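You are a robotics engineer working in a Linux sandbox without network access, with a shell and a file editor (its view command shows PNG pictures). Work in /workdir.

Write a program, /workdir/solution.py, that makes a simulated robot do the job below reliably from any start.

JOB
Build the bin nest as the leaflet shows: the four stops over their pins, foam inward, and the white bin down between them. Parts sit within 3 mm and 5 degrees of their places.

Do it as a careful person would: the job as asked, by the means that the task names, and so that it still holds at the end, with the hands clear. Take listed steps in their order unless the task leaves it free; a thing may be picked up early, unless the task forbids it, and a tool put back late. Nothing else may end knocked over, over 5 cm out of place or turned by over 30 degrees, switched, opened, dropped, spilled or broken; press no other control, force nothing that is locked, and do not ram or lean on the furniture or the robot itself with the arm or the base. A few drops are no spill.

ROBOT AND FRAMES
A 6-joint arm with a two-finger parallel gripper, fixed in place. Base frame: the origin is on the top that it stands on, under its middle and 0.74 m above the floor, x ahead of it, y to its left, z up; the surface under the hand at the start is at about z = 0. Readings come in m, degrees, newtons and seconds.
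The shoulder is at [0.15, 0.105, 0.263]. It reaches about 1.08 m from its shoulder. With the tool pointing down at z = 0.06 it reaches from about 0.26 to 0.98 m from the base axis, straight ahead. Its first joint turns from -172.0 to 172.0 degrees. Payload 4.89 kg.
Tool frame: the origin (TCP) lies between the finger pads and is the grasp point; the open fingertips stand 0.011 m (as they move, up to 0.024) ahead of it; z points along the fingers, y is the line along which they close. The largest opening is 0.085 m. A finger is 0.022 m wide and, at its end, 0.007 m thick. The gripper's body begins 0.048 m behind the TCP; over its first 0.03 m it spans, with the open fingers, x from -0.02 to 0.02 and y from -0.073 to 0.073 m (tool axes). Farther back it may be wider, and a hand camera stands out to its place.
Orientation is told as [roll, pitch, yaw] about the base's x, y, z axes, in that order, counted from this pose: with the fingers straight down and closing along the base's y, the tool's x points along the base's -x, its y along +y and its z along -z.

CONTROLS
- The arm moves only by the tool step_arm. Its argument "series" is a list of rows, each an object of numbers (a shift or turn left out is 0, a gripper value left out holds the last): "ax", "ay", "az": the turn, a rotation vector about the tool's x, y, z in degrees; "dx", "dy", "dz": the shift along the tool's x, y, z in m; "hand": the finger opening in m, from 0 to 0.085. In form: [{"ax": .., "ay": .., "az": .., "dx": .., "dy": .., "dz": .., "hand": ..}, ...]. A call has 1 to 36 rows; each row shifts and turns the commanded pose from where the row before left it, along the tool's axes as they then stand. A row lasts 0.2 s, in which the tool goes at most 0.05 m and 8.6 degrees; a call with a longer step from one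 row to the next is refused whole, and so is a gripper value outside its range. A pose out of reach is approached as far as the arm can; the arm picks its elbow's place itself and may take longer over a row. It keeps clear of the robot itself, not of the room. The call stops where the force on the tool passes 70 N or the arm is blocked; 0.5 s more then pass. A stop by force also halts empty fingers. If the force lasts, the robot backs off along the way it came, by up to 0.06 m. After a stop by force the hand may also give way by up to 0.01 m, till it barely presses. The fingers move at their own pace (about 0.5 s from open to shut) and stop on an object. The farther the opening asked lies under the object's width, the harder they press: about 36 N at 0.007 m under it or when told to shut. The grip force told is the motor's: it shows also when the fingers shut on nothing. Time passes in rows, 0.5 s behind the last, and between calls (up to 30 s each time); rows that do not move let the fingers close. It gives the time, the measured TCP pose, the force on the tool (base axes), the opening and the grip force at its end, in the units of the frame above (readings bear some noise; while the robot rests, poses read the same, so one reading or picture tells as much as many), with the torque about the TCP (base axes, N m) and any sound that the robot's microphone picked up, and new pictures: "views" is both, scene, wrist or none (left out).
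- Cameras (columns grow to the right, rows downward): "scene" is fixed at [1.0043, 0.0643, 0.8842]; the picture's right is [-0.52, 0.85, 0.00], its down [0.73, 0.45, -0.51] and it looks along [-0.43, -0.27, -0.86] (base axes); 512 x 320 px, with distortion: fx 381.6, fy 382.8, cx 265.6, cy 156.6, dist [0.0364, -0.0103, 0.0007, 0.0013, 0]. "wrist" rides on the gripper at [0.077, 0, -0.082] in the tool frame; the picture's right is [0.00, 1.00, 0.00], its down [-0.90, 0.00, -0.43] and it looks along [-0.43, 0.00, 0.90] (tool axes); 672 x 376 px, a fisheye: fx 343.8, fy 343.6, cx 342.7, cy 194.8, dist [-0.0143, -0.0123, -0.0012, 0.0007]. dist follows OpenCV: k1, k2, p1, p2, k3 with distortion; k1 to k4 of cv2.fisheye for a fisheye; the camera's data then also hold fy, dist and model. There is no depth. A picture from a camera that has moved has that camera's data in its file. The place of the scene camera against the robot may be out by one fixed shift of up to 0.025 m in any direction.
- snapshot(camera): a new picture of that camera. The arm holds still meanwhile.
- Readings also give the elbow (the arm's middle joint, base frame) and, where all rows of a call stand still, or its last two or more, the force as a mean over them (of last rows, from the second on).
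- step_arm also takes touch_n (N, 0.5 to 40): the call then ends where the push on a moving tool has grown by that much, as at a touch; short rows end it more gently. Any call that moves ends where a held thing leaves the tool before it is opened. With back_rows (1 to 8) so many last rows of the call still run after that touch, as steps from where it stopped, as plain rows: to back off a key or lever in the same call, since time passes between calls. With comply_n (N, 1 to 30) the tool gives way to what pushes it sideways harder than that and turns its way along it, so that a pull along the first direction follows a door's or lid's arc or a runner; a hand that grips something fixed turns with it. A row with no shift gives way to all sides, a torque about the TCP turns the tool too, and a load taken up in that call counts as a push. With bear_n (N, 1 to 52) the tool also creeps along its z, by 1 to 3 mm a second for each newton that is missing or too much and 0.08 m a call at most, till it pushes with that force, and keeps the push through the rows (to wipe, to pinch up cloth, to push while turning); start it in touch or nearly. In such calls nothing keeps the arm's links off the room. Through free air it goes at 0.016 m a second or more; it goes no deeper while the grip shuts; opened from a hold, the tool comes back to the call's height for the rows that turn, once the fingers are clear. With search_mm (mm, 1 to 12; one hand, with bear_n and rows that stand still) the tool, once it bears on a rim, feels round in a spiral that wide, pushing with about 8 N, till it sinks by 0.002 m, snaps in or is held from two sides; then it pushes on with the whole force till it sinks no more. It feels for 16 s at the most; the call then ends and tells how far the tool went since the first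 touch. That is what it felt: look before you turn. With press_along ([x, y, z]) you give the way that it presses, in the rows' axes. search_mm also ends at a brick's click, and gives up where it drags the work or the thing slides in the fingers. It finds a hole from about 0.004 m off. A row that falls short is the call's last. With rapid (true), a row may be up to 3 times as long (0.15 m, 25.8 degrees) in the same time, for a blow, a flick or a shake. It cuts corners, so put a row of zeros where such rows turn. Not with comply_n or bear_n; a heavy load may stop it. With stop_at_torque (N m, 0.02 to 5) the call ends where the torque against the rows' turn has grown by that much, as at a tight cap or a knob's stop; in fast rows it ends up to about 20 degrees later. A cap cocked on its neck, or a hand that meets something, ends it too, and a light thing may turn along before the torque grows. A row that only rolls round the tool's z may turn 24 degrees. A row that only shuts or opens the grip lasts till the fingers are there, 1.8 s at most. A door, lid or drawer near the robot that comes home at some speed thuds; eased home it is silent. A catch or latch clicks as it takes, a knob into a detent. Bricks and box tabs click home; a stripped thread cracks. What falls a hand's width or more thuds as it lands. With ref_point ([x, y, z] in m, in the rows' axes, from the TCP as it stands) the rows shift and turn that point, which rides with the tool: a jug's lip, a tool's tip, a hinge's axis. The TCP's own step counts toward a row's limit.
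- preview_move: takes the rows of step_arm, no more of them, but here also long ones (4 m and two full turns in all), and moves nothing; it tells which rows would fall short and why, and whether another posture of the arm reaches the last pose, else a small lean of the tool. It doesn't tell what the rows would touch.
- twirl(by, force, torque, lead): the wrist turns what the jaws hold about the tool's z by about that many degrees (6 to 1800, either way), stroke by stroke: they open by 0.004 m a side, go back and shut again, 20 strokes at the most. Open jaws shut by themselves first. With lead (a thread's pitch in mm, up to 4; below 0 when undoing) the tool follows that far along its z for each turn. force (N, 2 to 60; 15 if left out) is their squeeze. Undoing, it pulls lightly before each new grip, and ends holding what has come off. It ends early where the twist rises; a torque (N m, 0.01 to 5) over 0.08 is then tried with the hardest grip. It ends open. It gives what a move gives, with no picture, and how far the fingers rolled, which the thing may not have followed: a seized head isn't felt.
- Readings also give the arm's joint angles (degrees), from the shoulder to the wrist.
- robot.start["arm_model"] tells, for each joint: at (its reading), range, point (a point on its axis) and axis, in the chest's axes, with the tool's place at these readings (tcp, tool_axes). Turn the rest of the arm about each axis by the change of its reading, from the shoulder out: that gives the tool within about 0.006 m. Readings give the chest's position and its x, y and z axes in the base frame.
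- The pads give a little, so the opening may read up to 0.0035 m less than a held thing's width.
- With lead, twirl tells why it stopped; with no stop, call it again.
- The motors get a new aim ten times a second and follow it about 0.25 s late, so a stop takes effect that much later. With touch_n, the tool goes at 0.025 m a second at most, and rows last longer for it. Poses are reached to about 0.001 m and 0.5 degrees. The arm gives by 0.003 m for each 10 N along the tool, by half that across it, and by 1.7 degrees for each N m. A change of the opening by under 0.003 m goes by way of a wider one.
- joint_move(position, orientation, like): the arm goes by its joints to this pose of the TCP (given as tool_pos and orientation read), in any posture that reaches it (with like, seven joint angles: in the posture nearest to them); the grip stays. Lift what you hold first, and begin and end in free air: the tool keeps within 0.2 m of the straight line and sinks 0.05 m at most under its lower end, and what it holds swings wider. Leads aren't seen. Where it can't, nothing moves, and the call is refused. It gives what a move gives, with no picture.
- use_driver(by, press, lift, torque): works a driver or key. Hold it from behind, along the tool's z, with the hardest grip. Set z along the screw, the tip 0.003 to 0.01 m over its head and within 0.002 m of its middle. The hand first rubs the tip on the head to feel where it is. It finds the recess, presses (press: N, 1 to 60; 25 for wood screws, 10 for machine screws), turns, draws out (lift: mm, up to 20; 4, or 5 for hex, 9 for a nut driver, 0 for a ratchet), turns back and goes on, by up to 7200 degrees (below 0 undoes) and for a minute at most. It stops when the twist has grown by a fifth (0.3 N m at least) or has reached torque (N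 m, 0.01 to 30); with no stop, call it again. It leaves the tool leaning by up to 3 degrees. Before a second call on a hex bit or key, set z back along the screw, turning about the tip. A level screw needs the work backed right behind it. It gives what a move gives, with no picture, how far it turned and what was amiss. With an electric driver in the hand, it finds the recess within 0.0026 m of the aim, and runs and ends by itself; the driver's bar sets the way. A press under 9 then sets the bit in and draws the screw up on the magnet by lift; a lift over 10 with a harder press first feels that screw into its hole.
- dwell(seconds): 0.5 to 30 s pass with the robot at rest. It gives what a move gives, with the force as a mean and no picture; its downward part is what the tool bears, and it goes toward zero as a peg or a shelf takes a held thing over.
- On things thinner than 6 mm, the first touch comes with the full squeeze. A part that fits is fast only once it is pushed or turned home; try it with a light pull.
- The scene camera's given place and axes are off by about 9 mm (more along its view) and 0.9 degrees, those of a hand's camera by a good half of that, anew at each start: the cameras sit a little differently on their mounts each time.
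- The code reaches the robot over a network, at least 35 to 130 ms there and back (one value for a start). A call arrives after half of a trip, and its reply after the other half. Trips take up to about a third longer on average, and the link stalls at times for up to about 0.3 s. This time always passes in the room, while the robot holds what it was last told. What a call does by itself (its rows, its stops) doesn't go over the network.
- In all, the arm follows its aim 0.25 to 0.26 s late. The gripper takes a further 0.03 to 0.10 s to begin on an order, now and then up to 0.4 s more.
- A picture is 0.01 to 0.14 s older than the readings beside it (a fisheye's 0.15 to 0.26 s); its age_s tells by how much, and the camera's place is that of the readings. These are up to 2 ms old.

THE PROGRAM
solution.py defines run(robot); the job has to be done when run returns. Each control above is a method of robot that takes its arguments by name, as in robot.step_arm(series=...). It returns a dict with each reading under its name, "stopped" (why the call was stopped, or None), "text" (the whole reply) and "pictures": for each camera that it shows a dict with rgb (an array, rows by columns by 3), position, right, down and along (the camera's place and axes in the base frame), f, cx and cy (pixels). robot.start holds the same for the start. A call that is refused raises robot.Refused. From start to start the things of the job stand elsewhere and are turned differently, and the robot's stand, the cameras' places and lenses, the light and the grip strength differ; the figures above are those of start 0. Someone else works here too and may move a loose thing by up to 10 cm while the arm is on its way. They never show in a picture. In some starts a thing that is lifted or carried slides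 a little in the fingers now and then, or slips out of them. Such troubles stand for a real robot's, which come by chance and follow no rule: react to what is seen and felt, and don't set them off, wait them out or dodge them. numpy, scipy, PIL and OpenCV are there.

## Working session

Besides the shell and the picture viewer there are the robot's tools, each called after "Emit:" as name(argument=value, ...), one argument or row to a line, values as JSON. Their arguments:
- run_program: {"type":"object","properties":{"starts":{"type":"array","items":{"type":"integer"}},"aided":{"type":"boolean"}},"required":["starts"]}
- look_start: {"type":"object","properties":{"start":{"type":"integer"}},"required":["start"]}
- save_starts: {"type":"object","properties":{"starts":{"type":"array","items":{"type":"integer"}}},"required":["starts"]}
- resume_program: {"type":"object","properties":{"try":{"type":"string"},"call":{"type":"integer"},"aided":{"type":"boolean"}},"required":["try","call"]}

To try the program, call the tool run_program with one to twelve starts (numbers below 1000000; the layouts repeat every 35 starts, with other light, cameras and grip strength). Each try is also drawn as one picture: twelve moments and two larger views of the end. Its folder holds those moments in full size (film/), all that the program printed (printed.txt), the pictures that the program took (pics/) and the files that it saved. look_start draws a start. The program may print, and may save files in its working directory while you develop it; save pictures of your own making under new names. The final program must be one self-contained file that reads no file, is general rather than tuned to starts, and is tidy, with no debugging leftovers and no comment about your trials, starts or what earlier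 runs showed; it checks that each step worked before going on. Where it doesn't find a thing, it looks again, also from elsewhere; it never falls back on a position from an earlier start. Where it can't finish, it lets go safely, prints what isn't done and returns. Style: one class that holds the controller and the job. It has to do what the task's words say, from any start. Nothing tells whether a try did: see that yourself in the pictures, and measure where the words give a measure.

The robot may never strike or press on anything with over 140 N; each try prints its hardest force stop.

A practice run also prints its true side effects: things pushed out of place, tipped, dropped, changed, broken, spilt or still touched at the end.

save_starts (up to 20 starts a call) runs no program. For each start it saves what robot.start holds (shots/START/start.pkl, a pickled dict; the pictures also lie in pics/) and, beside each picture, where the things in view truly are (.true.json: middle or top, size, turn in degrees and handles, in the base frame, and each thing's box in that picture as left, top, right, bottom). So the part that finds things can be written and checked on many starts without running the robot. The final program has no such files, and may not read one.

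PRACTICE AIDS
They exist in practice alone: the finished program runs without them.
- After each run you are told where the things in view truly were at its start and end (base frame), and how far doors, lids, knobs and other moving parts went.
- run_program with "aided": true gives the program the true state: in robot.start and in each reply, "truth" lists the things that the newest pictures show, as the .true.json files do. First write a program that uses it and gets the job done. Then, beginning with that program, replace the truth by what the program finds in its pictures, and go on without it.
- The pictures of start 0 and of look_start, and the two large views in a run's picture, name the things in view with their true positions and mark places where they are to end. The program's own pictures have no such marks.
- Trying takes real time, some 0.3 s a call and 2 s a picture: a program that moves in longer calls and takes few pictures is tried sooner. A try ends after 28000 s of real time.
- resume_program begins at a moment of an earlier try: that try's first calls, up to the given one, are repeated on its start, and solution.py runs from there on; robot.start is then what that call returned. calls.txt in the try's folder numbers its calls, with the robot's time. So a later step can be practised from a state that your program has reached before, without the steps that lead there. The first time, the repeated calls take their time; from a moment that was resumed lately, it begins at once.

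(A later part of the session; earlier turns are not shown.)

```bash
cd /workdir && cat src/d_job.py
```

```text
# ---------------------------------------------------------------- the job

STANDOFF = 0.07  # how far back from a grip the hand takes its last look
CARRY_HEIGHT = 0.05  # low, but such that a stop that slips falls clear of the fingers
SLIDE = 0.025  # how far a thing can slide down the fingers and still be held
CLOSE = 0.32  # the farthest that the camera may be from a thing for an exact fit
LIKELY, SURE = 0.42, 0.52  # the quality of a fit that is worth a closer look, and of one that is beyond doubt
PATIENCE = 30  # how many steps may pass without a further part in its place


class BinNestBuilder:
    """Drives the arm and keeps a model of the bench. A step that doesn't work raises RuntimeError.

    Each thing in the model has a kind, a pose, whether it is seated, and the view and the distance
    (reach) from which it was last seen. The reach is infinite while its pose is in doubt.
    """

    def __init__(self, robot):
        self.robot = robot
        self.tool = self.opening = None
        self.read(robot.start)
        camera = camera_pose(robot.start['pictures']['wrist'])
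        self.mount = shift(*(camera[:3, 3] - self.tool[:3, 3]) @ camera[:3, :3])
        self.plate = self.leaflet = None
        self.things = []
        self.held = self.in_hand = self.grip_width = self.source = None
        self.calibrated = self.disturbed = False
        self.lost_at, self.shunned = [], []
        self.dice = np.random.default_rng(0)

    # ------------------------------------------------------------ moving

    def read(self, reply):
        self.tool = shift(*reply['tool_pos'])
        self.tool[:3, :3] = Rotation.from_euler('xyz', reply['orientation'], degrees=True).as_matrix()
        self.tool = self.tool @ FINGERS_DOWN
        self.opening = reply['opening']

    def step(self, rows, **options):
        """Runs rows on the arm, and checks that what was held is still there."""
        try:
            reply = self.robot.step_arm(series=rows, **options)
        except self.robot.Refused as refusal:
            raise RuntimeError(f'a move was refused: {refusal}') from refusal
        self.read(reply)
        if self.held:
            thing = self.held
            thing.pose = self.tool @ self.in_hand
            if self.opening < 0.4 * self.grip_width or 'left the tool' in (reply['stopped'] or ''):
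                self.held = None
                self.lose(thing)
                raise RuntimeError(f'the {thing.kind.name} slipped out of the fingers')
        return reply

    def follow(self, poses, opening=None, touch=None):
        """Moves through the poses, then sets the opening. With touch (N): goes gently, and tells if it touched."""
        stride = 0.004 if touch else 0.022 if self.held else 0.034
        path = [pose for a, b in zip([self.tool] + poses, poses) for pose in line(a, b, stride, 7)]
        for part in np.array_split(np.array(path), -(-len(path) // 30)):
            changes = [inv(a) @ b for a, b in zip([self.tool, *part], part)]
            rows = [dict(zip(('dx', 'dy', 'dz', 'ax', 'ay', 'az'), np.r_[change[:3, 3], turn_of(change)].tolist()))
                    for change in changes]
            stopped = self.step(rows, **({'touch_n': touch} if touch else {}))['stopped']
            if stopped and touch:
                return True
            off, angle = gap(self.tool, part[-1])
            if stopped or off > 0.015 or angle > 4:
                self.shunned.append(poses[-1])
                raise RuntimeError(f'the arm fell short: {stopped or "it did not follow"}')
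        if opening is not None and abs(opening - self.opening) > 0.003:
            self.step([{'hand': opening}])
        return False

    def settle(self, goal, tolerance, point=np.zeros(3)):
        """Corrects the arm's own error until this point of the tool stands over its place at the goal."""
        for _ in range(10):
            miss = placed(self.tool, point) - placed(goal, point)
            if norm(miss[:2]) < tolerance and abs(miss[2]) < 0.0012 and gap(self.tool, goal)[1] < 0.7:
                return
            self.follow([goal])

    def travel(self, goal, opening=None):
        """Goes to the goal clear of everything. What is held stays low and goes round things where it can."""
        balls, detours = hand_balls(self.opening), [()]
        margin, height = (SLIDE, CARRY_HEIGHT) if self.held else (0.015, BIN_HEIGHT + 0.02)
        solids = self.obstacles(margin, self.held) + swollen([BENCH], height)
        if self.held:
            hull = placed(self.in_hand, self.held.kind.hull)
            balls = np.vstack([balls, np.c_[hull, np.zeros(len(hull))]])
            height = (self.tool[2, 3] + goal[2, 3]) / 2
            detours += placed(self.plate, grid((-0.15, 0, 0.15), (-0.14, 0, 0.14), (height,)))[:, None].tolist()
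        routes = []
        for corners in detours:
            poses, length = sweep(self.tool, goal, corners)
            rise = rise_over(np.array([np.vstack([placed_balls(pose, balls), posture(pose).balls])
                                       for pose in poses]), solids)
            rise = np.max([rise, np.r_[rise[1:], 0], np.r_[0, rise[:-1]]], axis=0)
            rise = np.minimum(np.maximum.accumulate(rise), np.maximum.accumulate(rise[::-1])[::-1])
            poses = [shift(z=up) @ pose for up, pose in zip(rise, poses)]
            if all(posture(pose).in_range for pose in poses[1:]):
                routes.append((length + 6 * rise.max(), poses))
        if not routes:
            self.shunned.append(goal)
            raise RuntimeError('there is no clear way to go')
        self.follow(min(routes, key=lambda route: route[0])[1] + [goal], opening)

    # ------------------------------------------------------------ the model of the bench

    def known(self, kind):
        return [thing for thing in self.things if thing.kind is kind]

    def count(self, kind, seated=False):
        return sum(thing.seated >= seated for thing in self.known(kind))

    def forget(self, thing):
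        self.things = [other for other in self.things if other is not thing]

    def lose(self, thing):
        """Notes where a thing went missing. The bin stays in the model, to be kept clear of, till it is seen again."""
        thing.reach, thing.seated = np.inf, False
        if thing.kind is STOP:
            self.forget(thing)
            self.lost_at = [placed(thing.pose, STOP.middle)]

    def bins(self, sure):
        """The bin in a list, if it is in the model and its pose is sure (or in doubt)."""
        return [thing for thing in self.known(BIN) if (thing.reach < np.inf) == sure]

    def seats(self, kind):
        return [self.plate @ seat for seat in (SEATS if kind is STOP else BIN_SEATS)]

    def floor(self, point):
        """The height of the bench or the plate under this point."""
        return PLATE_TOP if distance(placed(inv(self.plate), point * [1, 1, 0]), PLATE.solids) <= 0 else 0.0

    def solids_of(self, things, without=None):
        return [solid for thing in things if thing is not without
                for solid in placed_solids(thing.pose, thing.kind.solids)]

    def furniture(self):
        """What the arm always keeps well away from: its own stand, the leaflet and the room behind that."""
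        behind = placed(inv(self.plate), self.leaflet[:3, 3])
        way = 90 * round(heading(behind) / 90)
        back = placed(turn(z=-way), behind)[0] + 0.11
        return ([ROBOT_STAND] + placed_solids(self.leaflet, LEAFLET.solids)
                + placed_solids(self.plate @ turn(z=way), [box(back, back + 1, -2, 2, 0, 2)]))

    def obstacles(self, margin, without=None):
        fixed = [BENCH] + placed_solids(self.plate, PLATE.solids + PIN_SOLIDS)
        return (swollen(self.furniture(), 0.012) + swollen(fixed, margin)
                + swollen(self.solids_of(self.things, without), margin + 0.002)
                + swollen(self.solids_of(self.bins(sure=False), without), margin + 0.04))

    def is_free(self, tool, opening, solids, backs=(0, STANDOFF / 2, STANDOFF)):
        """Whether the arm reaches this pose and those behind it with ease, and touches nothing there."""
        balls = hand_balls(opening)
        for back in backs:
            pose = tool @ shift(z=-back)
            arm = posture(pose)
            if not arm.in_range or arm.bend < 22 or abs(arm.roll) > 172.5:
                return False
            if any(off < 0.04 and angle < 10 for off, angle in (gap(pose, failed) for failed in self.shunned)):
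                return False
            if clearance(np.vstack([placed_balls(pose, balls), arm.balls]), solids) < 0:
                return False
        return True

    # ------------------------------------------------------------ seeing

    def picture(self):
        picture = self.step([{'dx': 0.0}] * 3, views='wrist')['pictures']['wrist']
        hand = camera_pose(picture)
        hand[:3, 3] = self.tool[:3, 3]
        view = make_view(picture, hand @ self.mount, placed_solids(self.tool, finger_solids(self.opening)))
        view.hand = hand
        return view

    def hover_over(self, point, height, roll=None, lean=0):
        """Takes the hand camera to where it looks at this point, if it can with the last joint near this roll."""
        roll = posture(self.tool).roll if roll is None else roll
        solids, options = self.obstacles(0.02), []
        for yaw, pitch, extra in product(range(0, 360, 15), (lean, 20, -20, -40), (0, 0.04, 0.08, 0.12)):
            back = height + extra
            pose = shift(*point) @ turn(z=yaw) @ FINGERS_DOWN @ turn(y=pitch) @ shift(0.33 * back - 0.04, 0, -back)
            options.append((abs(posture(pose).roll - roll) + 8 * abs(pitch - lean) + 10000 * extra, pose))
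        for _, pose in sorted(options, key=lambda option: option[0]):
            if self.is_free(pose, 0.085, solids, backs=(0,)):
                return self.travel(pose, 0.085)
        raise RuntimeError('the camera cannot get there')

    def look(self):
        view = self.picture()
        self.update(view)
        return view

    def update(self, view):
        """Checks the things that a view should show, and adds those that are new in it."""
        self.update_bin(view)
        self.update_stops(view)

    def refit(self, view, thing, within):
        """A known thing's pose and its quality in a new view, or None if the view can't tell."""
        kind, middle = thing.kind, placed(thing.pose, thing.kind.middle)
        shown = in_view(view, placed(thing.pose, kind.hull), self.solids_of(self.things, thing)).mean()
        if thing.seated or shown < 0.55 or norm(middle - view.pose[:3, 3]) > within:
            return None
        return fit_lying(view, kind, [thing.pose @ turn(z=way) for way in kind.lookalikes], self.floor(middle))

    def update_bin(self, view):
        """Also blanks the furniture and the bin out of the view."""
        blank_out(view, swollen(self.furniture()[:-1], 0.003))
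        for thing in self.known(BIN):
            fit = self.refit(view, thing, 0.5)
            if fit and not (fit[1] >= SURE and self.add(BIN, *fit, view, instead_of=thing)):
                self.lose(thing)
        guesses = [] if self.bins(sure=True) else bin_guesses(view)
        if guesses:
            fit = fit_lying(view, BIN, guesses, self.floor(guesses[0][:3, 3]))
            self.add(BIN, *fit, view, instead_of=next(iter(self.known(BIN)), None))
        blank_out(view, swollen(self.solids_of(self.bins(sure=True)), 0.002))

    def update_stops(self, view):
        for thing in self.known(STOP):
            fit = self.refit(view, thing, np.clip(thing.reach, CLOSE, 0.45))
            if fit:
                self.forget(thing)
                if fit[1] >= SURE:
                    self.add(STOP, *fit, view)
        for spot in foam_spots(view):
            known = [ground(view, project(view, placed(thing.pose, FOAM_MIDDLE)), spot[2])
                     for thing in self.known(STOP)]
            near = norm(spot - view.pose[:3, 3]) < 0.47 and norm(spot - self.plate[:3, 3]) < 0.55
            if near and all(norm(spot - place) > 0.024 for place in known):
                self.add(STOP, *self.find_stop(view, spot), view)

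    def find_stop(self, view, spot):
        """A stop most likely lies flat; one that has gone missing may also lean on something."""
        fits = [fit_stop(view, spot, self.floor(spot), RESTS.values())]
        missing = self.source is not None and self.count(STOP) < 4
        if missing and 0.25 < fits[0][1] < 0.7 and norm(spot - view.pose[:3, 3]) < CLOSE:
            fits.append(fit_stop(view, spot, self.floor(spot), LEANS))
        return max(fits, key=lambda fit: fit[1])

    def add(self, kind, pose, score, view, instead_of=None):
        """Takes a fit into the model if the view bears it out and the thing can be there. Tells if it did."""
        hull, middle = placed(pose, kind.hull), placed(pose, kind.middle)
        taken = distance(middle, self.solids_of(self.things, instead_of)) < 0.006
        sunk = distance(hull, [BENCH] + placed_solids(self.plate, PLATE.solids)).min() < -0.005
        if score < LIKELY or taken or sunk or in_view(view, hull).mean() < 0.45:
            return False
        reach = norm(middle - view.pose[:3, 3]) if score >= SURE else np.inf
        seated = reach < CLOSE and any(norm((pose - seat)[:2, 3]) < 0.002 and abs((pose - seat)[2, 3]) < 0.003
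                                       and gap(pose, seat)[1] < 4 for seat in self.seats(kind))
        self.forget(instead_of)
        self.things.append(SimpleNamespace(kind=kind, pose=pose, view=view, reach=reach, seated=seated))
        return True

    def look_again(self, thing):
        """Gives the thing as a new picture shows it."""
        view, middle = self.look(), placed(thing.pose, thing.kind.middle)
        for other in self.things:
            same = other.kind is thing.kind and norm(placed(other.pose, other.kind.middle) - middle) < 0.025
            if same and other.view is view and other.reach < np.inf:
                return other
        self.lose(thing)
        raise RuntimeError(f'the {thing.kind.name} is not where it was')

    def look_closely(self, thing):
        try:
            roll = posture(self.tool).roll + self.dice.uniform(-30, 30)
            self.hover_over(placed(thing.pose, thing.kind.middle), 0.12 if thing.kind is STOP else 0.16, roll)
        except RuntimeError:
            self.lose(thing)
            raise
        return self.look_again(thing)

    def find_fixtures(self):
        """Finds the plate and the leaflet roughly, in the scene camera."""
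        picture = self.robot.start['pictures']['scene']
        self.follow([shift(z=max(0.33 - self.tool[2, 3], 0)) @ self.tool])
        for attempt in range(4):
            view = make_view(picture, camera_pose(picture))
            self.plate, plate_score = scan([view], PLATE_PROBES, (0.2, 0), 0.9, 0.008, range(0, 180, 5))
            self.leaflet, leaflet_score = scan([view], LEAFLET_PROBES, self.plate[:2, 3], 0.55, 0.008, range(0, 360, 4))
            if plate_score > 0.7 and leaflet_score > 0.4:
                return
            outward = (self.tool[:3, 3] - SHOULDER) * [1, 1, 0]
            aside = outward * (0.3 / norm(outward) - 1) + [0, 0, 0.04]
            self.follow([shift(*aside) @ self.tool])
            picture = self.step([{'dx': 0.0}] * 3, views='scene')['pictures']['scene']
        raise RuntimeError('the plate and the leaflet are not to be seen')

    def circle_plate(self, view):
        """Finds the plate in a view from above, then takes views of it from four sides."""
        rough, score = scan([view], PLATE_PROBES, self.plate[:2, 3], 0.14, 0.004, range(0, 180, 3))
        if score < 0.55:
            raise RuntimeError('the hand camera does not find the plate')
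        if not self.calibrated:
            self.leaflet = shift(*(rough - self.plate)[:3, 3]) @ self.leaflet
        self.plate = fit_plate([view], rough)[0]
        views, side = [], np.sign(posture(self.tool).roll) or 1
        for x, roll, lean in ((0.1, 135, 0), (-0.1, 45, 18), (0.1, -45, 18), (-0.1, -135, 0)):
            self.hover_over(placed(self.plate, np.array([x, 0, PLATE_TOP])), 0.17, side * roll, lean)
            views.append(self.picture())
        return views

    def measure_fixtures(self):
        """Measures the plate by its pins, which also tells how the hand camera sits, and then the leaflet."""
        over = self.plate[:3, 3] + 0.06 * self.tool[:3, 0] - self.tool[:3, 3]
        self.follow([shift(*over[:2]) @ self.tool])
        first = self.picture()
        views = [first] + self.circle_plate(first)
        mount, plate = self.mount, self.plate
        for _ in range(2):
            mount, plate, explained = calibrate(views, mount, plate)
        if explained < 18:
            raise RuntimeError('the pins are not clearly seen')
        self.mount, self.plate, self.calibrated = mount, plate, True
        self.leaflet = fit_leaflet(views, self.leaflet)
        for view in views[1:]:
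            self.update(view)

    def inspect(self):
        """Looks over the nest: whether the plate is still in its place, and what sits on it."""
        self.hover_over(placed(self.plate, np.array([0, 0, PLATE_TOP])), 0.165, lean=20)
        views = [self.picture()]
        for thing in self.known(BIN):
            thing.seated = False
        self.update_bin(views[0])
        if not self.bins(sure=True):
            return self.search()
        if self.plate_has_moved(views[0], 0.0015):
            before, views = self.plate, self.circle_plate(views[0])
            self.plate = fit_plate(views, self.plate, FIXED_LEVEL)[0]
            for thing in self.things:
                if thing.seated:
                    thing.pose = self.plate @ inv(before) @ thing.pose
        covered = any(not thing.seated and thing.pose[2, 3] > PLATE_TOP / 2 for thing in self.known(BIN))
        for thing in self.known(STOP):
            if thing.seated and not covered:
                thing.seated, thing.reach = False, np.inf
        for view in views:
            self.update(view)
        self.disturbed = False

    def search(self):
        """Looks over the bench, each time from other sides, until the four stops and the bin are known."""
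        for y, x in product((0, -0.16, 0.16), (-0.3, 0.3, 0)):
            hints, self.lost_at = [thing.pose[:3, 3] for thing in self.bins(sure=False)] + self.lost_at, []
            for place in hints + [placed(self.plate, np.array([x, y, 0]))]:
                if self.count(STOP) >= 4 and self.bins(sure=True):
                    return
                with suppress(RuntimeError):
                    self.hover_over(place * [1, 1, 0], 0.17, posture(self.tool).roll + self.dice.uniform(-70, 70))
                    self.look()
        if not self.bins(sure=True):
            raise RuntimeError('the bin is not to be seen')

    # ------------------------------------------------------------ handling

    def targets(self, thing):
        """Where a thing may go next, as (cost, pose, entry depth): its seat, or a spot on the way to standing."""
        kind, rest = thing.kind, rest_of(thing.kind, thing.pose)
        others = [solid for other in self.things
                  for solid in swollen(self.solids_of([other], thing), -0.003 if other.seated else 0.003)]
        targets = [(0, seat, kind.entry) for seat in self.seats(kind) if rest == 'upright']
        if kind is STOP:
            spots = [(0, 0), *product((-0.088, 0.088), (-0.08, 0.08))]
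            rests = ((100, NEXT_REST.get(rest, rest)), (400, rest))
            for (x, y), (cost, way) in product(spots, rests):
                pose = shift(z=PLATE_TOP) @ lying_pose(RESTS[way])
                targets += [(cost, self.plate @ shift(x, y) @ turn(z=yaw) @ pose, 0) for yaw in range(0, 360, 20)]
        return [(cost + 20 * gap(pose, thing.pose)[0], pose, entry) for cost, pose, entry in targets
                if distance(placed(pose, np.vstack([kind.hull, kind.middle])), others).min() > 0]

    def plan(self, thing):
        """Chooses a grip and a target such that the hand fits at both ends."""
        solids = self.obstacles(0.002, thing)
        with_thing = solids + swollen(self.solids_of([thing]), 0.001)
        targets, roll, best = self.targets(thing), posture(self.tool).roll, None
        least = min([cost for cost, _, _ in targets], default=0)
        options = [(grip.cost + awkwardness(thing.pose @ grip.pose), grip) for grip in thing.kind.grips
                   if tilt(thing.pose @ grip.pose) < 70]
        for grip_cost, grip in sorted(options, key=lambda option: option[0]):
            if best and grip_cost + least > best.cost:
                break
            for approach_cost, spare, nudge in APPROACHES:
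                tool = thing.pose @ grip.pose @ about((0, 0, grip.back), turn(*nudge))
                if self.is_free(tool, grip.width + spare, with_thing) and self.is_free(tool, grip.width, solids, (0,)):
                    break
            else:
                continue
            grasp_roll = posture(tool).roll
            ends = [(cost + awkwardness(pose @ grip.pose) + 0.03 * abs(posture(pose @ grip.pose).roll - grasp_roll),
                     pose, entry) for cost, pose, entry in targets if tilt(pose @ grip.pose) < 70]
            for end_cost, pose, entry in sorted(ends, key=lambda end: end[0]):
                cost = grip_cost + approach_cost + 0.03 * abs(grasp_roll - roll) + end_cost
                if best and cost > best.cost:
                    break
                if self.is_free(pose @ grip.pose, grip.width + 0.01, solids):
                    best = SimpleNamespace(cost=cost, grip=grip, tool=tool, opening=grip.width + spare,
                                           target=pose, entry=entry)
        if not best:
            thing.reach, self.shunned = np.inf, []
            raise RuntimeError(f'the hand finds no way to take the {thing.kind.name}')
        return best

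    def approach(self, thing):
        """Brings the hand before the thing, till a new picture leaves the plan as it is. Gives both."""
        plan = self.plan(thing)
        for _ in range(4):
            self.travel(plan.tool @ shift(z=-STANDOFF), plan.opening)
            thing = self.look_again(thing)
            plan = self.plan(thing)
            off, angle = gap(self.tool, plan.tool @ shift(z=-STANDOFF))
            if off < 0.015 and angle < 12:
                return thing, plan
        raise RuntimeError(f'the pictures of the {thing.kind.name} disagree')

    def grasp(self, thing, plan):
        self.disturbed = True
        self.follow([plan.tool @ shift(z=-0.045)], plan.opening)
        self.settle(plan.tool @ shift(z=-0.045), 0.001)
        blocked = self.follow([plan.tool], touch=6)
        if not blocked:
            self.settle(plan.tool, 0.001)
            self.step([{'hand': 0.0}])
        if blocked or abs(self.opening - plan.grip.width) > 0.004:
            thing.reach = np.inf
            self.shunned.append(plan.tool)
            self.step([{'hand': plan.opening}])
            raise RuntimeError(f'the fingers did not get hold of the {thing.kind.name}')
        self.held, self.source = thing, thing.pose
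        self.in_hand, self.grip_width = inv(plan.grip.pose), plan.grip.width
        self.follow([shift(z=0.018) @ self.tool])

    def measure_held(self):
        """Brings the held thing's pose in the hand up to date. Gives the view past it."""
        view = self.picture()
        in_hand, score = fit_held(view, self.held.kind, self.tool, self.in_hand)
        if score > LIKELY:
            self.in_hand, self.held.pose = in_hand, self.tool @ in_hand
        blank_out(view, swollen(self.solids_of(self.things), 0.003))
        return view

    def plate_has_moved(self, view, tolerance):
        plate, score = fit_plate([view], self.plate, FIXED_LEVEL)
        return score < 0.3 or norm(placed(plate, PIN_TIPS) - placed(self.plate, PIN_TIPS), axis=1).max() > tolerance

    def lower(self, goal, force):
        """Lowers the held thing, anew if it lands off its middle. Tells whether it went all the way down."""
        key = placed(self.in_hand, self.held.kind.key)
        for attempt in range(5):
            if attempt:
                self.follow([shift(z=0.002) @ goal])
            self.follow([shift(z=-0.004) @ goal], touch=force)
            miss = placed(self.tool, key) - placed(goal, key)
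            if miss[2] > 0.005 or norm(miss[:2]) < 0.001:
                break
        return miss[2] < 0.005

    def set_down(self, target, entry):
        """Carries the held thing to the target and lowers it until it is felt to be all the way down."""
        self.measure_held()
        self.travel(shift(z=max(entry + SLIDE, CARRY_HEIGHT - PLATE_TOP)) @ target @ inv(self.in_hand))
        for attempt in range(5):
            view = self.measure_held()
            if entry and self.plate_has_moved(view, 0.004):
                raise RuntimeError('the plate is not where it was')
            goal = shift(*self.dice.uniform(-1, 1, 2) * 0.0003 * attempt) @ target @ inv(self.in_hand)
            above = shift(z=entry + 0.003) @ goal
            if not self.is_free(goal, self.opening, self.obstacles(-0.001, self.held), backs=(0,)):
                break
            if self.follow([shift(z=0.012) @ above, above], touch=6):
                self.follow([shift(z=0.012) @ self.tool])
                continue
            self.settle(above, 0.0004 if entry else 0.002, placed(self.in_hand, self.held.kind.key))
            if self.lower(goal, 10 if entry else 4):
                return self.release()
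            self.follow([shift(z=0.012) @ above])
        raise RuntimeError(f'the {self.held.kind.name} does not go down into its place')

    def release(self):
        thing, self.held = self.held, None
        thing.reach = np.inf
        self.step([{'hand': self.grip_width + 0.012}])
        self.follow([self.tool @ shift(z=-STANDOFF)])

    def recover(self):
        """After a setback: puts what is held back where it came from, or else gently down, and takes the hand up."""
        with suppress(RuntimeError):
            if self.held:
                self.set_down(self.source, 0)
        with suppress(RuntimeError):
            if self.held:
                self.follow([shift(z=-self.held.pose[2, 3] - 0.03) @ self.tool], touch=4)
        with suppress(RuntimeError):
            if self.held:
                self.release()
            elif self.tool[2, 3] < 0.12:
                self.follow([self.tool @ shift(z=-0.05)])

    # ------------------------------------------------------------ the steps of the leaflet

    def install_one(self, kind):
        """Takes a loose thing of this kind one step on."""
        loose = [thing for thing in self.known(kind) if not thing.seated]
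        if not loose:
            raise RuntimeError(f'no loose {kind.name} is to be seen')
        thing = min(loose, key=lambda thing: gap(thing.pose, self.tool)[0] + self.dice.uniform(0, 0.3))
        if thing.reach > CLOSE:
            thing = self.look_closely(thing)
        if not thing.seated:
            thing, plan = self.approach(thing)
        if not thing.seated:
            self.grasp(thing, plan)
            self.set_down(plan.target, plan.entry)

    def undone(self):
        stops = self.count(STOP, seated=True)
        parts = [f'only {stops} of the four stops are on their pins'] if stops < 4 else []
        return parts + ([] if self.count(BIN, seated=True) else ['the bin is not in the nest'])

    def advance(self):
        """Takes the next step: the fixtures are measured, then come the stops, then the bin, each with its check."""
        if not self.calibrated:
            self.find_fixtures()
            self.measure_fixtures()
        elif self.disturbed:
            self.inspect()
        else:
            self.search()
            if self.undone():
                self.install_one(STOP if self.count(STOP, seated=True) < 4 else BIN)

    def build(self):
        most, patience = 0, PATIENCE
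        while patience and (self.disturbed or self.undone()):
            try:
                self.advance()
            except RuntimeError as setback:
                print(f'Setback: {setback}.')
                self.recover()
            seated = sum(thing.seated for thing in self.things)
            most, patience = max(most, seated), PATIENCE if seated > most else patience - 1
        missing = self.undone() or ['the last check'] * self.disturbed
        print(f'Not done: {" and ".join(missing)}.' if missing else 'The bin nest is built.')


def run(robot):
    BinNestBuilder(robot).build()
```

```bash
cd /workdir && cat src/c_arm.py
```

```text
# ---------------------------------------------------------------- the arm

SHOULDER = np.array([0.06, 0, 0.263])
UPPER_ARM, FOREARM, SIDE_OFFSET, WRIST_LINK, HAND_LENGTH = 0.425, 0.392, 0.134, 0.1, 0.242
# The joints' limits with some room to spare: base, shoulder, elbow and the three of the wrist.
JOINT_RANGES = np.array([(-165, 165), (-90, 107), (6, 158), (-60, 268), (15, 146), (-173.5, 173.5)])
ROBOT_STAND = box(-0.22, 0.165, -0.21, 0.15, 0, 0.105)
BENCH = box(-2, 2, -2, 2, -1, 0)


def fingertip(opening):
    """How far the fingertips stand ahead of the TCP."""
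    return 0.024 - 0.013 * (opening / 0.085) ** 2.4


def finger_solids(opening):
    """The fingers and their links in the tool frame, as they stand in the hand camera's view."""
    inner, tip = opening / 2, fingertip(opening)
    parts = ((0.0115, 0.008, 0.0005, -0.045), (0.009, 0.017, -0.013, -0.045), (0.02, 0.028, -0.038, -0.08),
             (0.014, 0.056, -0.046, -0.08))
    return [box(-half, half, side * (inner - 0.0005), side * (inner + out), tip + back, tip + front)
            for half, out, front, back in parts for side in (-1, 1)]


def hand_balls(opening):
    """Balls (x, y, z, radius) in the tool frame that enclose the fingers, the hand and its camera."""
    inner, tip = opening / 2, fingertip(opening)
    both = np.array([-1, 1])
    groups = [(grid((-0.0075, 0, 0.0075), both * (inner + 0.0037), tip - np.arange(0.0035, 0.04, 0.007)), 0.0037),
              (grid((-0.004, 0.004), both * (inner + 0.010), tip - np.array([0.022, 0.032])), 0.007),
              (grid((-0.008, 0.008), both * (inner + 0.013), [tip - 0.049]), 0.012),
              (grid((0,), both * min(inner + 0.036, 0.058), (-0.045, -0.066)), 0.016),
              (grid((0,), both * 0.026, (-0.068,)), 0.022),
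              (grid((0,), (0,), (-0.09, -0.115, -0.145, -0.175)), 0.042),
              (grid((0,), (0,), (-0.21, -0.245, -0.27)), 0.055),
              (grid((0.055, 0.082), both * 0.01, (-0.09,)), 0.022),
              (grid((-0.045,), (0,), (-0.085, -0.105)), 0.022)]
    return np.vstack([np.c_[centres, np.full(len(centres), radius)] for centres, radius in groups])


def placed_balls(pose, balls):
    return np.c_[placed(pose, balls[:, :3]), balls[:, 3]]


def arm_plane(position, axis):
    """For the tool at this place, pointing along this axis: the arm's own frame and its wrist link's direction."""
    wrist = position - HAND_LENGTH * axis - SHOULDER
    swing = heading(wrist) - np.degrees(np.arcsin(min(SIDE_OFFSET / norm(wrist[:2]), 1)))
    frame = shift(*SHOULDER) @ turn(z=swing)
    link = np.cross(axis, frame[:3, 1])
    return frame, link / norm(link)


def rolled(position, axis, roll):
    """The tool pose at this place, pointing along this axis, with the last joint at this angle."""
    link = arm_plane(position, axis)[1]
    pose = shift(*position)
    pose[:3, :3] = np.c_[-link, np.cross(link, axis), axis]
    return pose @ turn(z=roll)


def posture(tool):
    """How the arm stands for a tool pose: its joints, whether they are in range, and balls around its links."""
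    position, axis = tool[:3, 3], tool[:3, 2]
    frame, link = arm_plane(position, axis)
    x, _, z = placed(inv(frame), position - HAND_LENGTH * axis - WRIST_LINK * link)
    bend = np.arccos(np.clip((x * x + z * z - UPPER_ARM ** 2 - FOREARM ** 2) / (2 * UPPER_ARM * FOREARM), -1, 1))
    lean = np.arctan2(x, z) - np.arctan2(FOREARM * np.sin(bend), UPPER_ARM + FOREARM * np.cos(bend))
    joints = np.degrees([np.arctan2(frame[1, 0], frame[0, 0]), lean, bend,
                         lean + bend + np.arctan2(link[2], link @ frame[:3, 0]), np.arccos(axis @ frame[:3, 1]),
                         np.arctan2(link @ tool[:3, 1], -link @ tool[:3, 0])])
    elbow = UPPER_ARM * np.array([np.sin(lean), 0, np.cos(lean)])
    side = np.array([0, SIDE_OFFSET, 0])
    centres = np.vstack([np.linspace(elbow / 2, elbow, 4) + side, np.linspace(elbow, (x, 0, z), 7),
                         np.linspace(side / 2, side, 2) + (x, 0, z)])
    return SimpleNamespace(bend=joints[2], roll=joints[5], balls=np.c_[placed(frame, centres), [0.06] * len(centres)],
                           in_range=((joints > JOINT_RANGES[:, 0]) & (joints < JOINT_RANGES[:, 1])).all())


def sweep(start, goal, corners=()):
    """Poses from start to goal by way of these corners, in which the last joint never passes its end stop."""
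    points = np.array([start[:3, 3], *corners, goal[:3, 3]])
    lengths = np.r_[0, np.cumsum(norm(np.diff(points, axis=0), axis=1) + 1e-9)]
    first, last = posture(start).roll, posture(goal).roll
    count = int(max(lengths[-1] / 0.018, abs(last - first) / 6, norm(goal[:3, 2] - start[:3, 2]) / 0.08)) + 1
    poses = []
    for t in np.arange(count + 1) / count:
        position = np.array([np.interp(t * lengths[-1], lengths, values) for values in points.T])
        axis = (1 - t) * start[:3, 2] + t * goal[:3, 2]
        poses.append(rolled(position, axis / norm(axis), (1 - t) * first + t * last))
    return poses, lengths[-1]


def tilt(pose):
    """The angle between a tool's fingers and straight down."""
    return np.degrees(np.arccos(np.clip(-pose[2, 2], -1, 1)))


def awkwardness(tool):
    """What speaks against a tool pose, in degrees of tilt; a camera that hangs low counts extra."""
    return tilt(tool) * (1 + tilt(tool) / 90) + 25 * max(-tool[2, 0], 0)


# Ways to take a grip: (cost, spare opening, a small turn of the hand that the part follows as the fingers close).
APPROACHES = sorted(((2 * norm(nudge) + cost, spare, nudge)
                     for cost, spare in ((0, 0.026), (9, 0.013))
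                     for nudge in product((0, -5, 5, -10, 10), (0,), (0, -4, 4, -8, 8)) if norm(nudge) < 11),
                    key=lambda approach: approach[0])
```

```bash
cd /workdir && cat src/b_vision.py
```

```text
# ---------------------------------------------------------------- pictures

def camera_pose(picture):
    pose = shift(*picture['position'])
    axes = np.array([picture['right'], picture['down'], picture['along']]).T
    pose[:3, :3] = Rotation.from_matrix(axes).as_matrix()
    return pose


def make_view(picture, pose, fingers=()):
    """A picture taken from this camera pose, with maps of its colours and of where it is usable."""
    view = SimpleNamespace(pose=pose, focal=np.array([picture['f'], picture.get('fy', picture['f'])]),
                           centre=np.array([picture['cx'], picture['cy']]),
                           dist=np.array(picture.get('dist', np.zeros(5)), float),
                           fisheye=picture.get('model') == 'fisheye', edge_maps=None)
    rgb = cv2.GaussianBlur(np.asarray(picture['rgb'], np.float32), (0, 0), 0.7)
    view.tone, view.light = np.sqrt(rgb + 8), rgb.mean(2)

    rows, columns = np.indices(view.light.shape)
    usable = np.zeros(view.light.shape, np.uint8)
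    usable[3:-3, 3:-3] = 1
    if view.fisheye:
        usable[np.hypot(columns - view.centre[0], rows - view.centre[1]) > 0.95 * view.focal[0]] = 0
    for solid in fingers:
        cv2.fillConvexPoly(usable, cv2.convexHull(project(view, solid.corners).astype(np.int32)), 0)
    view.usable = usable.astype(np.float32)

    soft = cv2.GaussianBlur(rgb, (0, 0), 0.8)
    greenness = (soft[..., 1] - (soft[..., 0] + soft[..., 2]) / 2) / (soft.sum(2) + 30)
    bench = (greenness > 0.05) & (usable > 0)
    if bench.mean() > 0.02:
        typical, level = np.median(greenness[bench]), np.percentile(view.light[bench], 60)
    else:
        typical, level = 0.08, np.median(view.light)
    view.level = view.light / max(level, 1)
    green = ramp(greenness / typical, 0.4, 0.7) * ramp(view.level, 0.25, 0.4)
    dark = 1 - ramp(view.level, 0.36, 0.52)
    bare = (1 - green) * (1 - dark)
    white = bare * ramp(view.level, 1.1, 1.35)
    around = cv2.morphologyEx(view.level, cv2.MORPH_OPEN, np.ones((19, 19), np.uint8))
    ridge = 0.45 + 0.55 * bare * ramp(view.level / np.maximum(around, 0.1), 1.02, 1.12)
    view.maps = dict(green=green, dark=dark, bare=bare, white=white, dull=1 - white, ridge=ridge,
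                     grey=bare * (1 - ramp(view.level, 1.35, 1.6)))
    view.grain = np.median(norm(np.diff(view.tone, axis=1), axis=2))
    return view


def project(view, points):
    local = (points - view.pose[:3, 3]) @ view.pose[:3, :3]
    k = view.dist
    if view.fisheye:
        radius = np.hypot(local[..., 0], local[..., 1]) + 1e-12
        angle = np.minimum(np.arctan2(radius, local[..., 2]), 1.6)
        bent = angle * np.polyval([k[3], k[2], k[1], k[0], 1], angle * angle)
        flat = local[..., :2] * (bent / radius)[..., None]
    else:
        x, y = np.moveaxis(np.clip(local[..., :2] / np.maximum(local[..., 2:], 1e-6), -1.2, 1.2), -1, 0)
        square = x * x + y * y
        scale = np.polyval([k[4], k[1], k[0], 1], square)
        flat = np.stack([x * scale + 2 * k[2] * x * y + k[3] * (square + 2 * x * x),
                         y * scale + 2 * k[3] * x * y + k[2] * (square + 2 * y * y)], -1)
    return flat * view.focal + view.centre


def ground(view, pixels, z):
    """Where the rays through these pixels of the hand camera come down to this height."""
    flat = (np.asarray(pixels, float) - view.centre) / view.focal
    bent = norm(flat, axis=-1, keepdims=True) + 1e-12
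    angle = bent
    for _ in range(5):
        angle = bent / np.polyval([*view.dist[3::-1], 1], angle * angle)
    rays = np.concatenate([flat / bent * np.sin(angle), np.cos(angle)], -1) @ view.pose[:3, :3].T
    return view.pose[:3, 3] + rays * (z - view.pose[2, 3]) / np.minimum(rays[..., 2:], -0.01)


def sample(image, pixels):
    """The image's values at these pixels; 0 outside."""
    if not pixels.size:
        return np.zeros(pixels.shape[:-1] + image.shape[2:])
    flat = pixels.reshape(-1, pixels.shape[-2], 2).astype(np.float32)
    values = cv2.remap(image.astype(np.float32, copy=False), flat, None, cv2.INTER_LINEAR)
    return values.reshape(pixels.shape[:-1] + image.shape[2:])


def in_view(view, points, solids=()):
    return (sample(view.usable, project(view, points)) > 0.99) & ~hidden(points, view.pose[:3, 3], solids)


def blank_out(view, solids):
    """Marks those parts of a view of the bench as unusable that the solids fill."""
    height, width = view.usable.shape
    pixels = np.mgrid[1.5:width:4, 1.5:height:4].T
    covered = hidden(ground(view, pixels.reshape(-1, 2), 0.015), view.pose[:3, 3], solids).reshape(pixels.shape[:2])
    view.usable *= cv2.resize(np.float32(~covered), (width, height), interpolation=cv2.INTER_NEAREST)


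def scan(views, probes, middle, span, cell, yaws):
    """Searches a square of the bench for the probes' colours. Gives the best pose and its score (at most 1)."""
    pad = int(max(norm(points[:, :2], axis=1).max() for _, _, points in probes) / cell) + 2
    half = int(span / cell)
    steps = np.arange(-half - pad, half + pad + 1) * cell
    xs, ys = np.meshgrid(middle[0] + steps, middle[1] + steps, indexing='ij')
    layers = []
    for colour, weight, points in probes:
        total, seen = 0, 0
        for view in views:
            pixels = project(view, np.stack([xs, ys, np.full_like(xs, points[0, 2])], -1))
            usable = sample(view.usable, pixels)
            total, seen = total + usable * (2 * sample(view.maps[colour], pixels) - 1), seen + usable
        layers.append(total / np.maximum(seen, 1) * weight / len(points))
    best, size = (None, -np.inf), 2 * half + 1
    for yaw in yaws:
        score = np.zeros((size, size), np.float32)
        for layer, (_, _, points) in zip(layers, probes):
            for i, j in np.round(placed(turn(z=yaw), points)[:, :2] / cell).astype(int) + pad:
                score += layer[i:i + size, j:j + size]
        score = cv2.GaussianBlur(score, (3, 3), 0.6)
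        i, j = np.unravel_index(score.argmax(), score.shape)
        if score[i, j] > best[1]:
            best = shift(xs[i + pad, j + pad], ys[i + pad, j + pad]) @ turn(z=yaw), score[i, j]
    return best[0], best[1] / sum(weight for _, weight, _ in probes)


def pixel_rates(view, points):
    """The points' pixels, and how these move with a shift of the points (points x 2 x 3)."""
    pixels = project(view, points[:, None] + np.vstack([np.zeros(3), 1e-4 * np.eye(3)]))
    return pixels[:, 0], (pixels[:, 1:] - pixels[:, :1]).transpose(0, 2, 1) / 1e-4


def trace(view, thing, pose):
    """The thing's edge points that the view shows: their places, pixels, pixel rates and normals."""
    points = placed(pose, thing.points)
    shown = ~hidden(thing.points, placed(inv(pose), view.pose[:3, 3]), thing.solids)
    shown &= sample(view.usable, project(view, points)) > 0.99
    pixels, rates = pixel_rates(view, points[shown])
    runs = np.einsum('nij,nj->ni', rates, thing.directions[shown] @ pose[:3, :3].T)
    lengths = norm(runs, axis=1)
    keep = lengths > 0.35 * norm(rates[:, 0], axis=1)
    normals = np.c_[-runs[:, 1], runs[:, 0]] / np.maximum(lengths, 1e-9)[:, None]
    return points[shown][keep], pixels[keep], rates[keep], normals[keep]


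def edge_strength(view, slope):
    return ramp(slope, 0.04 + 1.5 * view.grain, 0.22 + 3 * view.grain)


def edge_offsets(view, pixels, normals, reach):
    """How far along its normal the likeliest edge lies from each pixel, and how clear it is (0 to 1)."""
    steps = np.arange(-reach - 1, reach + 1.01, 0.25)
    sideways = np.c_[normals[:, 1], -normals[:, 0]]
    profiles = sum(sample(view.tone, (pixels + side * sideways)[:, None] + normals[:, None] * steps[:, None])
                   for side in (-1, 0, 1)) / 3
    slopes = norm(profiles[:, 6:] - profiles[:, :-6], axis=2) / 1.5
    steps = steps[4:-4]
    before, here, after = slopes[:, :-2], slopes[:, 1:-1], slopes[:, 2:]
    peaks = np.where((here >= before) & (here > after), np.sqrt(here) * np.exp(-1.2 * (steps / reach) ** 2), 0)
    at = np.arange(len(pixels)), peaks.argmax(1)
    fraction = (before[at] - after[at]) / np.minimum(before[at] - 2 * here[at] + after[at], -1e-9) / 2
    offsets = steps[at[1]] + 0.25 * np.clip(fraction, -1, 1)
    return offsets, edge_strength(view, here[at]) * (peaks[at] > 0)


def refine(views, thing, pose, leeway, axes=np.eye(3), pivot=np.zeros(3), reaches=(6, 4, 3, 2, 1.5, 1.5)):
    """Fits a pose to the pictures' edges.

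    leeway: the likely error along (m) and about (degrees) the three axes; pivot is in the thing's frame.
    """
    spread = np.r_[leeway[:3], np.radians(leeway[3:])]
    moved = np.zeros(6)
    for reach in reaches:
        centre, rows, misses, strengths = placed(pose, pivot), [], [], []
        for view in views:
            points, pixels, rates, normals = trace(view, thing, pose)
            if len(points):
                offsets, strength = edge_offsets(view, pixels, normals, reach)
                pull = np.einsum('ni,nij->nj', normals, rates)
                rows.append(np.c_[pull @ axes, np.cross(points - centre, pull) @ axes] * spread)
                misses.append(offsets)
                strengths.append(strength)
        if not rows:
            break
        rows, misses, strengths = np.vstack(rows), np.concatenate(misses), np.concatenate(strengths)
        step = np.zeros(6)
        for _ in range(4):
            weights = strengths / (1 + ((misses - rows @ step) / (0.35 * reach)) ** 2) / reach ** 2
            step = np.linalg.solve(rows.T * weights @ rows + np.eye(6), rows.T * weights @ misses - moved)
        moved += step
        step = step * spread
        pose = shift(*axes @ step[:3]) @ about(centre, turn(*np.degrees(axes @ step[3:]))) @ pose
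    return pose


def colour_scores(view, thing, pose, offsets):
    """How well the thing's colours show (0 to 1) when its pose is shifted by each offset."""
    scores, eye = [], placed(inv(pose), view.pose[:3, 3])
    for colour, facing, points in thing.patches:
        if facing is None or pose[2, :3] @ facing > 0.6:
            pixels, rates = pixel_rates(view, placed(pose, points[~hidden(points, eye, thing.solids)]))
            pixels = pixels + np.einsum('nij,mj->mni', rates, offsets)
            usable = sample(view.usable, pixels)
            scores.append(((sample(view.maps[colour], pixels) * usable).sum(1) + 0.5) / (usable.sum(1) + 1))
    return np.mean(scores, axis=0) if scores else np.ones(len(offsets))


def quality(views, thing, pose):
    """How well the pictures bear a pose out, from 0 to 1."""
    matched, shown = 0.0, 10.0
    for view in views:
        _, pixels, _, normals = trace(view, thing, pose)
        if len(pixels):
            offsets, strength = edge_offsets(view, pixels, normals, 2.5)
            colours = colour_scores(view, thing, pose, np.zeros((1, 3)))[0]
            matched += colours * (strength * np.exp(-(offsets / 1.2) ** 2)).sum()
            shown += len(pixels)
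    return matched / shown


def edge_maps(view):
    """For eight directions, a map of how near a clear edge across that direction is."""
    if view.edge_maps is None:
        dx, dy = (cv2.Sobel(view.tone, cv2.CV_32F, *order) / 8 for order in ((1, 0), (0, 1)))
        total, maps = np.sqrt((dx * dx + dy * dy).sum(2)), []
        for angle in np.arange(8) * np.pi / 8:
            c, s = float(np.cos(angle)), float(np.sin(angle))
            slope = norm(c * dx + s * dy, axis=2)
            beside = [cv2.warpAffine(slope, np.array([[1, 0, k * c], [0, 1, k * s]]), slope.shape[::-1])
                      for k in (-1, 1)]
            edges = edge_strength(view, slope) * (slope > 0.92 * total) * (slope >= np.maximum(*beside))
            edges = cv2.dilate((edges * view.usable).astype(np.float32), np.ones((3, 3), np.uint8))
            maps.append(np.minimum(1.3 * cv2.GaussianBlur(edges, (0, 0), 1.3), 1))
        view.edge_maps = np.array(maps)
    return view.edge_maps


def shortlist(view, thing, poses, offsets, count):
    """Tries each pose at each offset against one picture, and gives the most promising ones."""
    maps, found = edge_maps(view), []
    for pose in poses:
        _, pixels, rates, normals = trace(view, thing, pose)
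        ways = np.round(np.arctan2(normals[:, 1], normals[:, 0]) * 8 / np.pi).astype(int) % 8
        columns, rows = np.round(pixels.T[..., None] + rates.transpose(1, 0, 2) @ offsets.T).astype(int)
        edges = maps[ways[:, None], rows.clip(0, maps.shape[1] - 1), columns.clip(0, maps.shape[2] - 1)]
        scores = edges.sum(0) / (len(ways) + 20) * colour_scores(view, thing, pose, offsets)
        found.append((scores.max(), shift(*offsets[scores.argmax()]) @ pose))
    return [pose for _, pose in sorted(found, key=lambda entry: -entry[0])[:count]]


def best_of(views, thing, poses, leeway, **options):
    """Refines each pose, and gives the best one with its quality."""
    fits = [refine(views, thing, pose, leeway, **options) for pose in poses]
    return max(((pose, quality(views, thing, pose)) for pose in fits), key=lambda fit: fit[1])


FIXED_LEVEL = (0.01, 0.01, 0, 0, 0, 10)
LYING_FLAT = (0.01, 0.01, 0.0007, 1, 1, 10)
LYING_ANYHOW = (0.01, 0.01, 0.008, 12, 12, 12)


def foam_spots(view):
    """The places (at a standing stop's foam height) of dark patches that are about as large as its foam."""
    spots = []
    for threshold in (0.42, 0.32, 0.22, 0.52):
        mask = ((view.level < threshold) & (view.usable > 0)).astype(np.uint8)
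        mask = cv2.morphologyEx(mask, cv2.MORPH_OPEN, np.ones((5, 5), np.uint8))
        _, _, stats, middles = cv2.connectedComponentsWithStats(mask)
        for (_, _, width, height, area), middle in zip(stats[1:], middles[1:]):
            spot = ground(view, middle, FOAM_MIDDLE[2])
            pixel = norm(spot - view.pose[:3, 3]) / view.focal[0]
            fits = 2.2e-4 < area * pixel ** 2 < 2e-3 and max(width, height) * pixel < 0.062
            if fits and all(norm(spot - other) > 0.014 for other in spots):
                spots.append(spot)
    return spots


def laid_flat(thing, pose, floor, eye):
    """The pose in which a thing rests on the floor that, from the eye, looks most like this one."""
    middle = placed(pose, thing.middle)
    flat = np.eye(4)
    down = pose[:3, :3] @ thing.rests[rest_of(thing, pose)]
    flat[:3, :3] = Rotation.align_vectors([[0, 0, -1]], [down])[0].as_matrix()
    flat = about(middle, flat) @ pose
    ray = middle - eye
    return shift(*ray * (floor - placed(flat, thing.hull)[:, 2].min()) / min(ray[2], -0.02)) @ flat


def fit_lying(view, thing, poses, floor):
    """Refines poses of a thing that most likely lies flat on a floor at this height, but may lean on something."""
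    flat = best_of([view], thing, [laid_flat(thing, pose, floor, view.pose[:3, 3]) for pose in poses], LYING_FLAT,
                   pivot=thing.middle)
    leaning = best_of([view], thing, poses, LYING_ANYHOW, pivot=thing.middle, reaches=(7, 6, 5, 4, 3, 2, 1.5))
    possible = placed(leaning[0], thing.hull)[:, 2].min() > -0.002
    return leaning if possible and leaning[1] > flat[1] + 0.06 else flat


def fit_stop(view, spot, floor, downs):
    """Finds how a stop lies whose foam shows at this spot, with one of these directions in it pointing down."""
    pixel, poses = project(view, spot), []
    for down in downs:
        pose = shift(z=floor) @ lying_pose(down)
        x, y, _ = ground(view, pixel, placed(pose, FOAM_MIDDLE)[2])
        poses += [shift(x, y) @ turn(z=yaw) @ pose for yaw in range(0, 360, 10)]
    steps = np.arange(-0.009, 0.0091, 0.0015)
    return fit_lying(view, STOP, shortlist(view, STOP, poses, grid(steps, steps, (0,)), 8), floor)


def fit_plate(views, pose, leeway=LYING_FLAT):
    """Fits the plate's edges from a coarse pose, whose long side may be either one."""
    pose, score = best_of(views, PLATE, [pose, pose @ turn(z=90)], leeway, reaches=(12, 9, 6, 4, 3, 2, 1.5))
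    return levelled(pose), score


def scan_for_rim(view, plane, span, cell, yaws):
    """Searches a plane, given as a pose, for the bin's rim. Gives its pose and score."""
    pose, score = scan([changed(view, pose=inv(plane) @ view.pose)], RIM_PROBES, (0, 0), span, cell, yaws)
    return plane @ pose, score


def bin_guesses(view):
    """The poses, best first, in which the bin's bright rim may show. It may be propped up on the stops."""
    eye = view.pose[:3, 3]
    level = [scan_for_rim(view, shift(*eye[:2], z), 0.4, 0.005, range(0, 90, 5)) for z in (0.066, 0.08, 0.095, 0.11)]
    ray = max(level, key=lambda rim: rim[1])[0][:3, 3] - eye
    rims = [scan_for_rim(view, shift(*eye + ray * (z - eye[2]) / ray[2]) @ turn(x, y), 0.036, 0.003, range(0, 180, 4))
            for z, x, y in product(np.arange(0.066, 0.117, 0.008), range(-20, 21, 10), range(-20, 21, 10))
            if np.hypot(x, y) < 25]
    return [pose @ turn(z=way) @ shift(z=-BIN_HEIGHT)
            for pose, score in sorted(rims, key=lambda rim: -rim[1])[:6] if score > 0.35 for way in (0, 90)]


def fit_held(view, thing, tool, in_hand):
    """Finds a thing's pose in the hand: it may have slid along the pads or turned between them."""
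    matt = changed(thing, patches=[patch for patch in thing.patches if patch[1] is None])
    pinch = np.array([0, 0, 0.01])
    poses = [tool @ shift(z=slide) @ about(pinch, turn(y=pitch)) @ in_hand
             for slide, pitch in product((-0.012, 0, 0.012, 0.024), range(-30, 31, 2))]
    offsets = grid(np.linspace(-0.012, 0.012, 25), (0,), np.linspace(-0.006, 0.006, 13)) @ tool[:3, :3].T
    pose, score = best_of([view], matt, shortlist(view, matt, poses, offsets, 6) + [tool @ in_hand],
                          (0.003, 0.0005, 0.003, 1, 4, 1), axes=tool[:3, :3], pivot=placed(inv(in_hand), pinch))
    return inv(tool) @ pose, score


def pin_tip(view, pixel):
    """The middle of the bright tip of a pin near this pixel, or None."""
    column, row = np.round(pixel).astype(int)
    window = np.s_[max(row - 6, 0):row + 7, max(column - 6, 0):column + 7]
    patch = view.light[window]
    if patch.shape != (13, 13) or view.usable[window].min() < 1 or patch.max() < 1.12 * np.median(patch):
        return None
    weights = np.maximum(patch - (np.median(patch) + patch.max()) / 2, 0)
    rows, columns = np.mgrid[-6:7, -6:7]
    return np.array([column + (weights * columns).sum() / weights.sum(), row + (weights * rows).sum() / weights.sum()])


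def sight_pins(view, plate):
    """The pins whose tips a view shows, as (tip on the plate, pixel)."""
    pose = scan([view], PLATE_PROBES, plate[:2, 3], 0.04, 0.004, [heading(plate[:3, 0])])[0]
    pose = refine([view], PLATE, pose, (0.01, 0.01, 0.008, 1, 1, 3), reaches=(12, 9, 6, 4, 3, 2, 1.5))
    pixels = [pin_tip(view, pixel) for pixel in project(view, placed(pose, PIN_TIPS))]
    return [(tip, pixel) for tip, pixel in zip(PIN_TIPS, pixels) if pixel is not None]


def calibrate(views, mount, plate):
    """Fits the hand camera's mount and the plate's pose to the pins' tips, and moves the views to suit.

    Gives both, and how many sightings of a tip they explain.
    """
    sightings = [(view, tip, pixel) for view in views for tip, pixel in sight_pins(view, plate)]
    if not sightings:
        return mount, plate, 0

    def poses(change):
        return mount @ shift(*change[:3]) @ turn(*change[3:6]), plate @ shift(*change[6:8]) @ turn(z=change[8])

    def misses(change):
        new_mount, new_plate = poses(change)
        for view in views:
            view.pose = view.hand @ new_mount
        return np.array([project(view, placed(new_plate, tip)) - pixel for view, tip, pixel in sightings])

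    spread = np.array([0.01] * 3 + [2] * 3 + [0.02, 0.02, 4])
    change = np.zeros(9)
    for loss, scale in (('soft_l1', 1), ('cauchy', 0.3)):
        change = least_squares(lambda x: np.r_[misses(x).ravel(), 0.2 * x / spread], change, x_scale=spread,
                               loss=loss, f_scale=scale).x
    return *poses(change), (norm(misses(change), axis=1) < 0.7).sum()


def fit_leaflet(views, pose):
    """Fits the leaflet to views of the hand camera, from a coarse pose."""
    yaw = heading(pose[:3, 0])
    pose = scan(views, LEAFLET_PROBES, pose[:2, 3], 0.05, 0.004, np.arange(yaw - 8, yaw + 8.1, 1))[0]
    return refine(views, LEAFLET, pose, FIXED_LEVEL, reaches=(12, 9, 6, 4, 3, 2))
```

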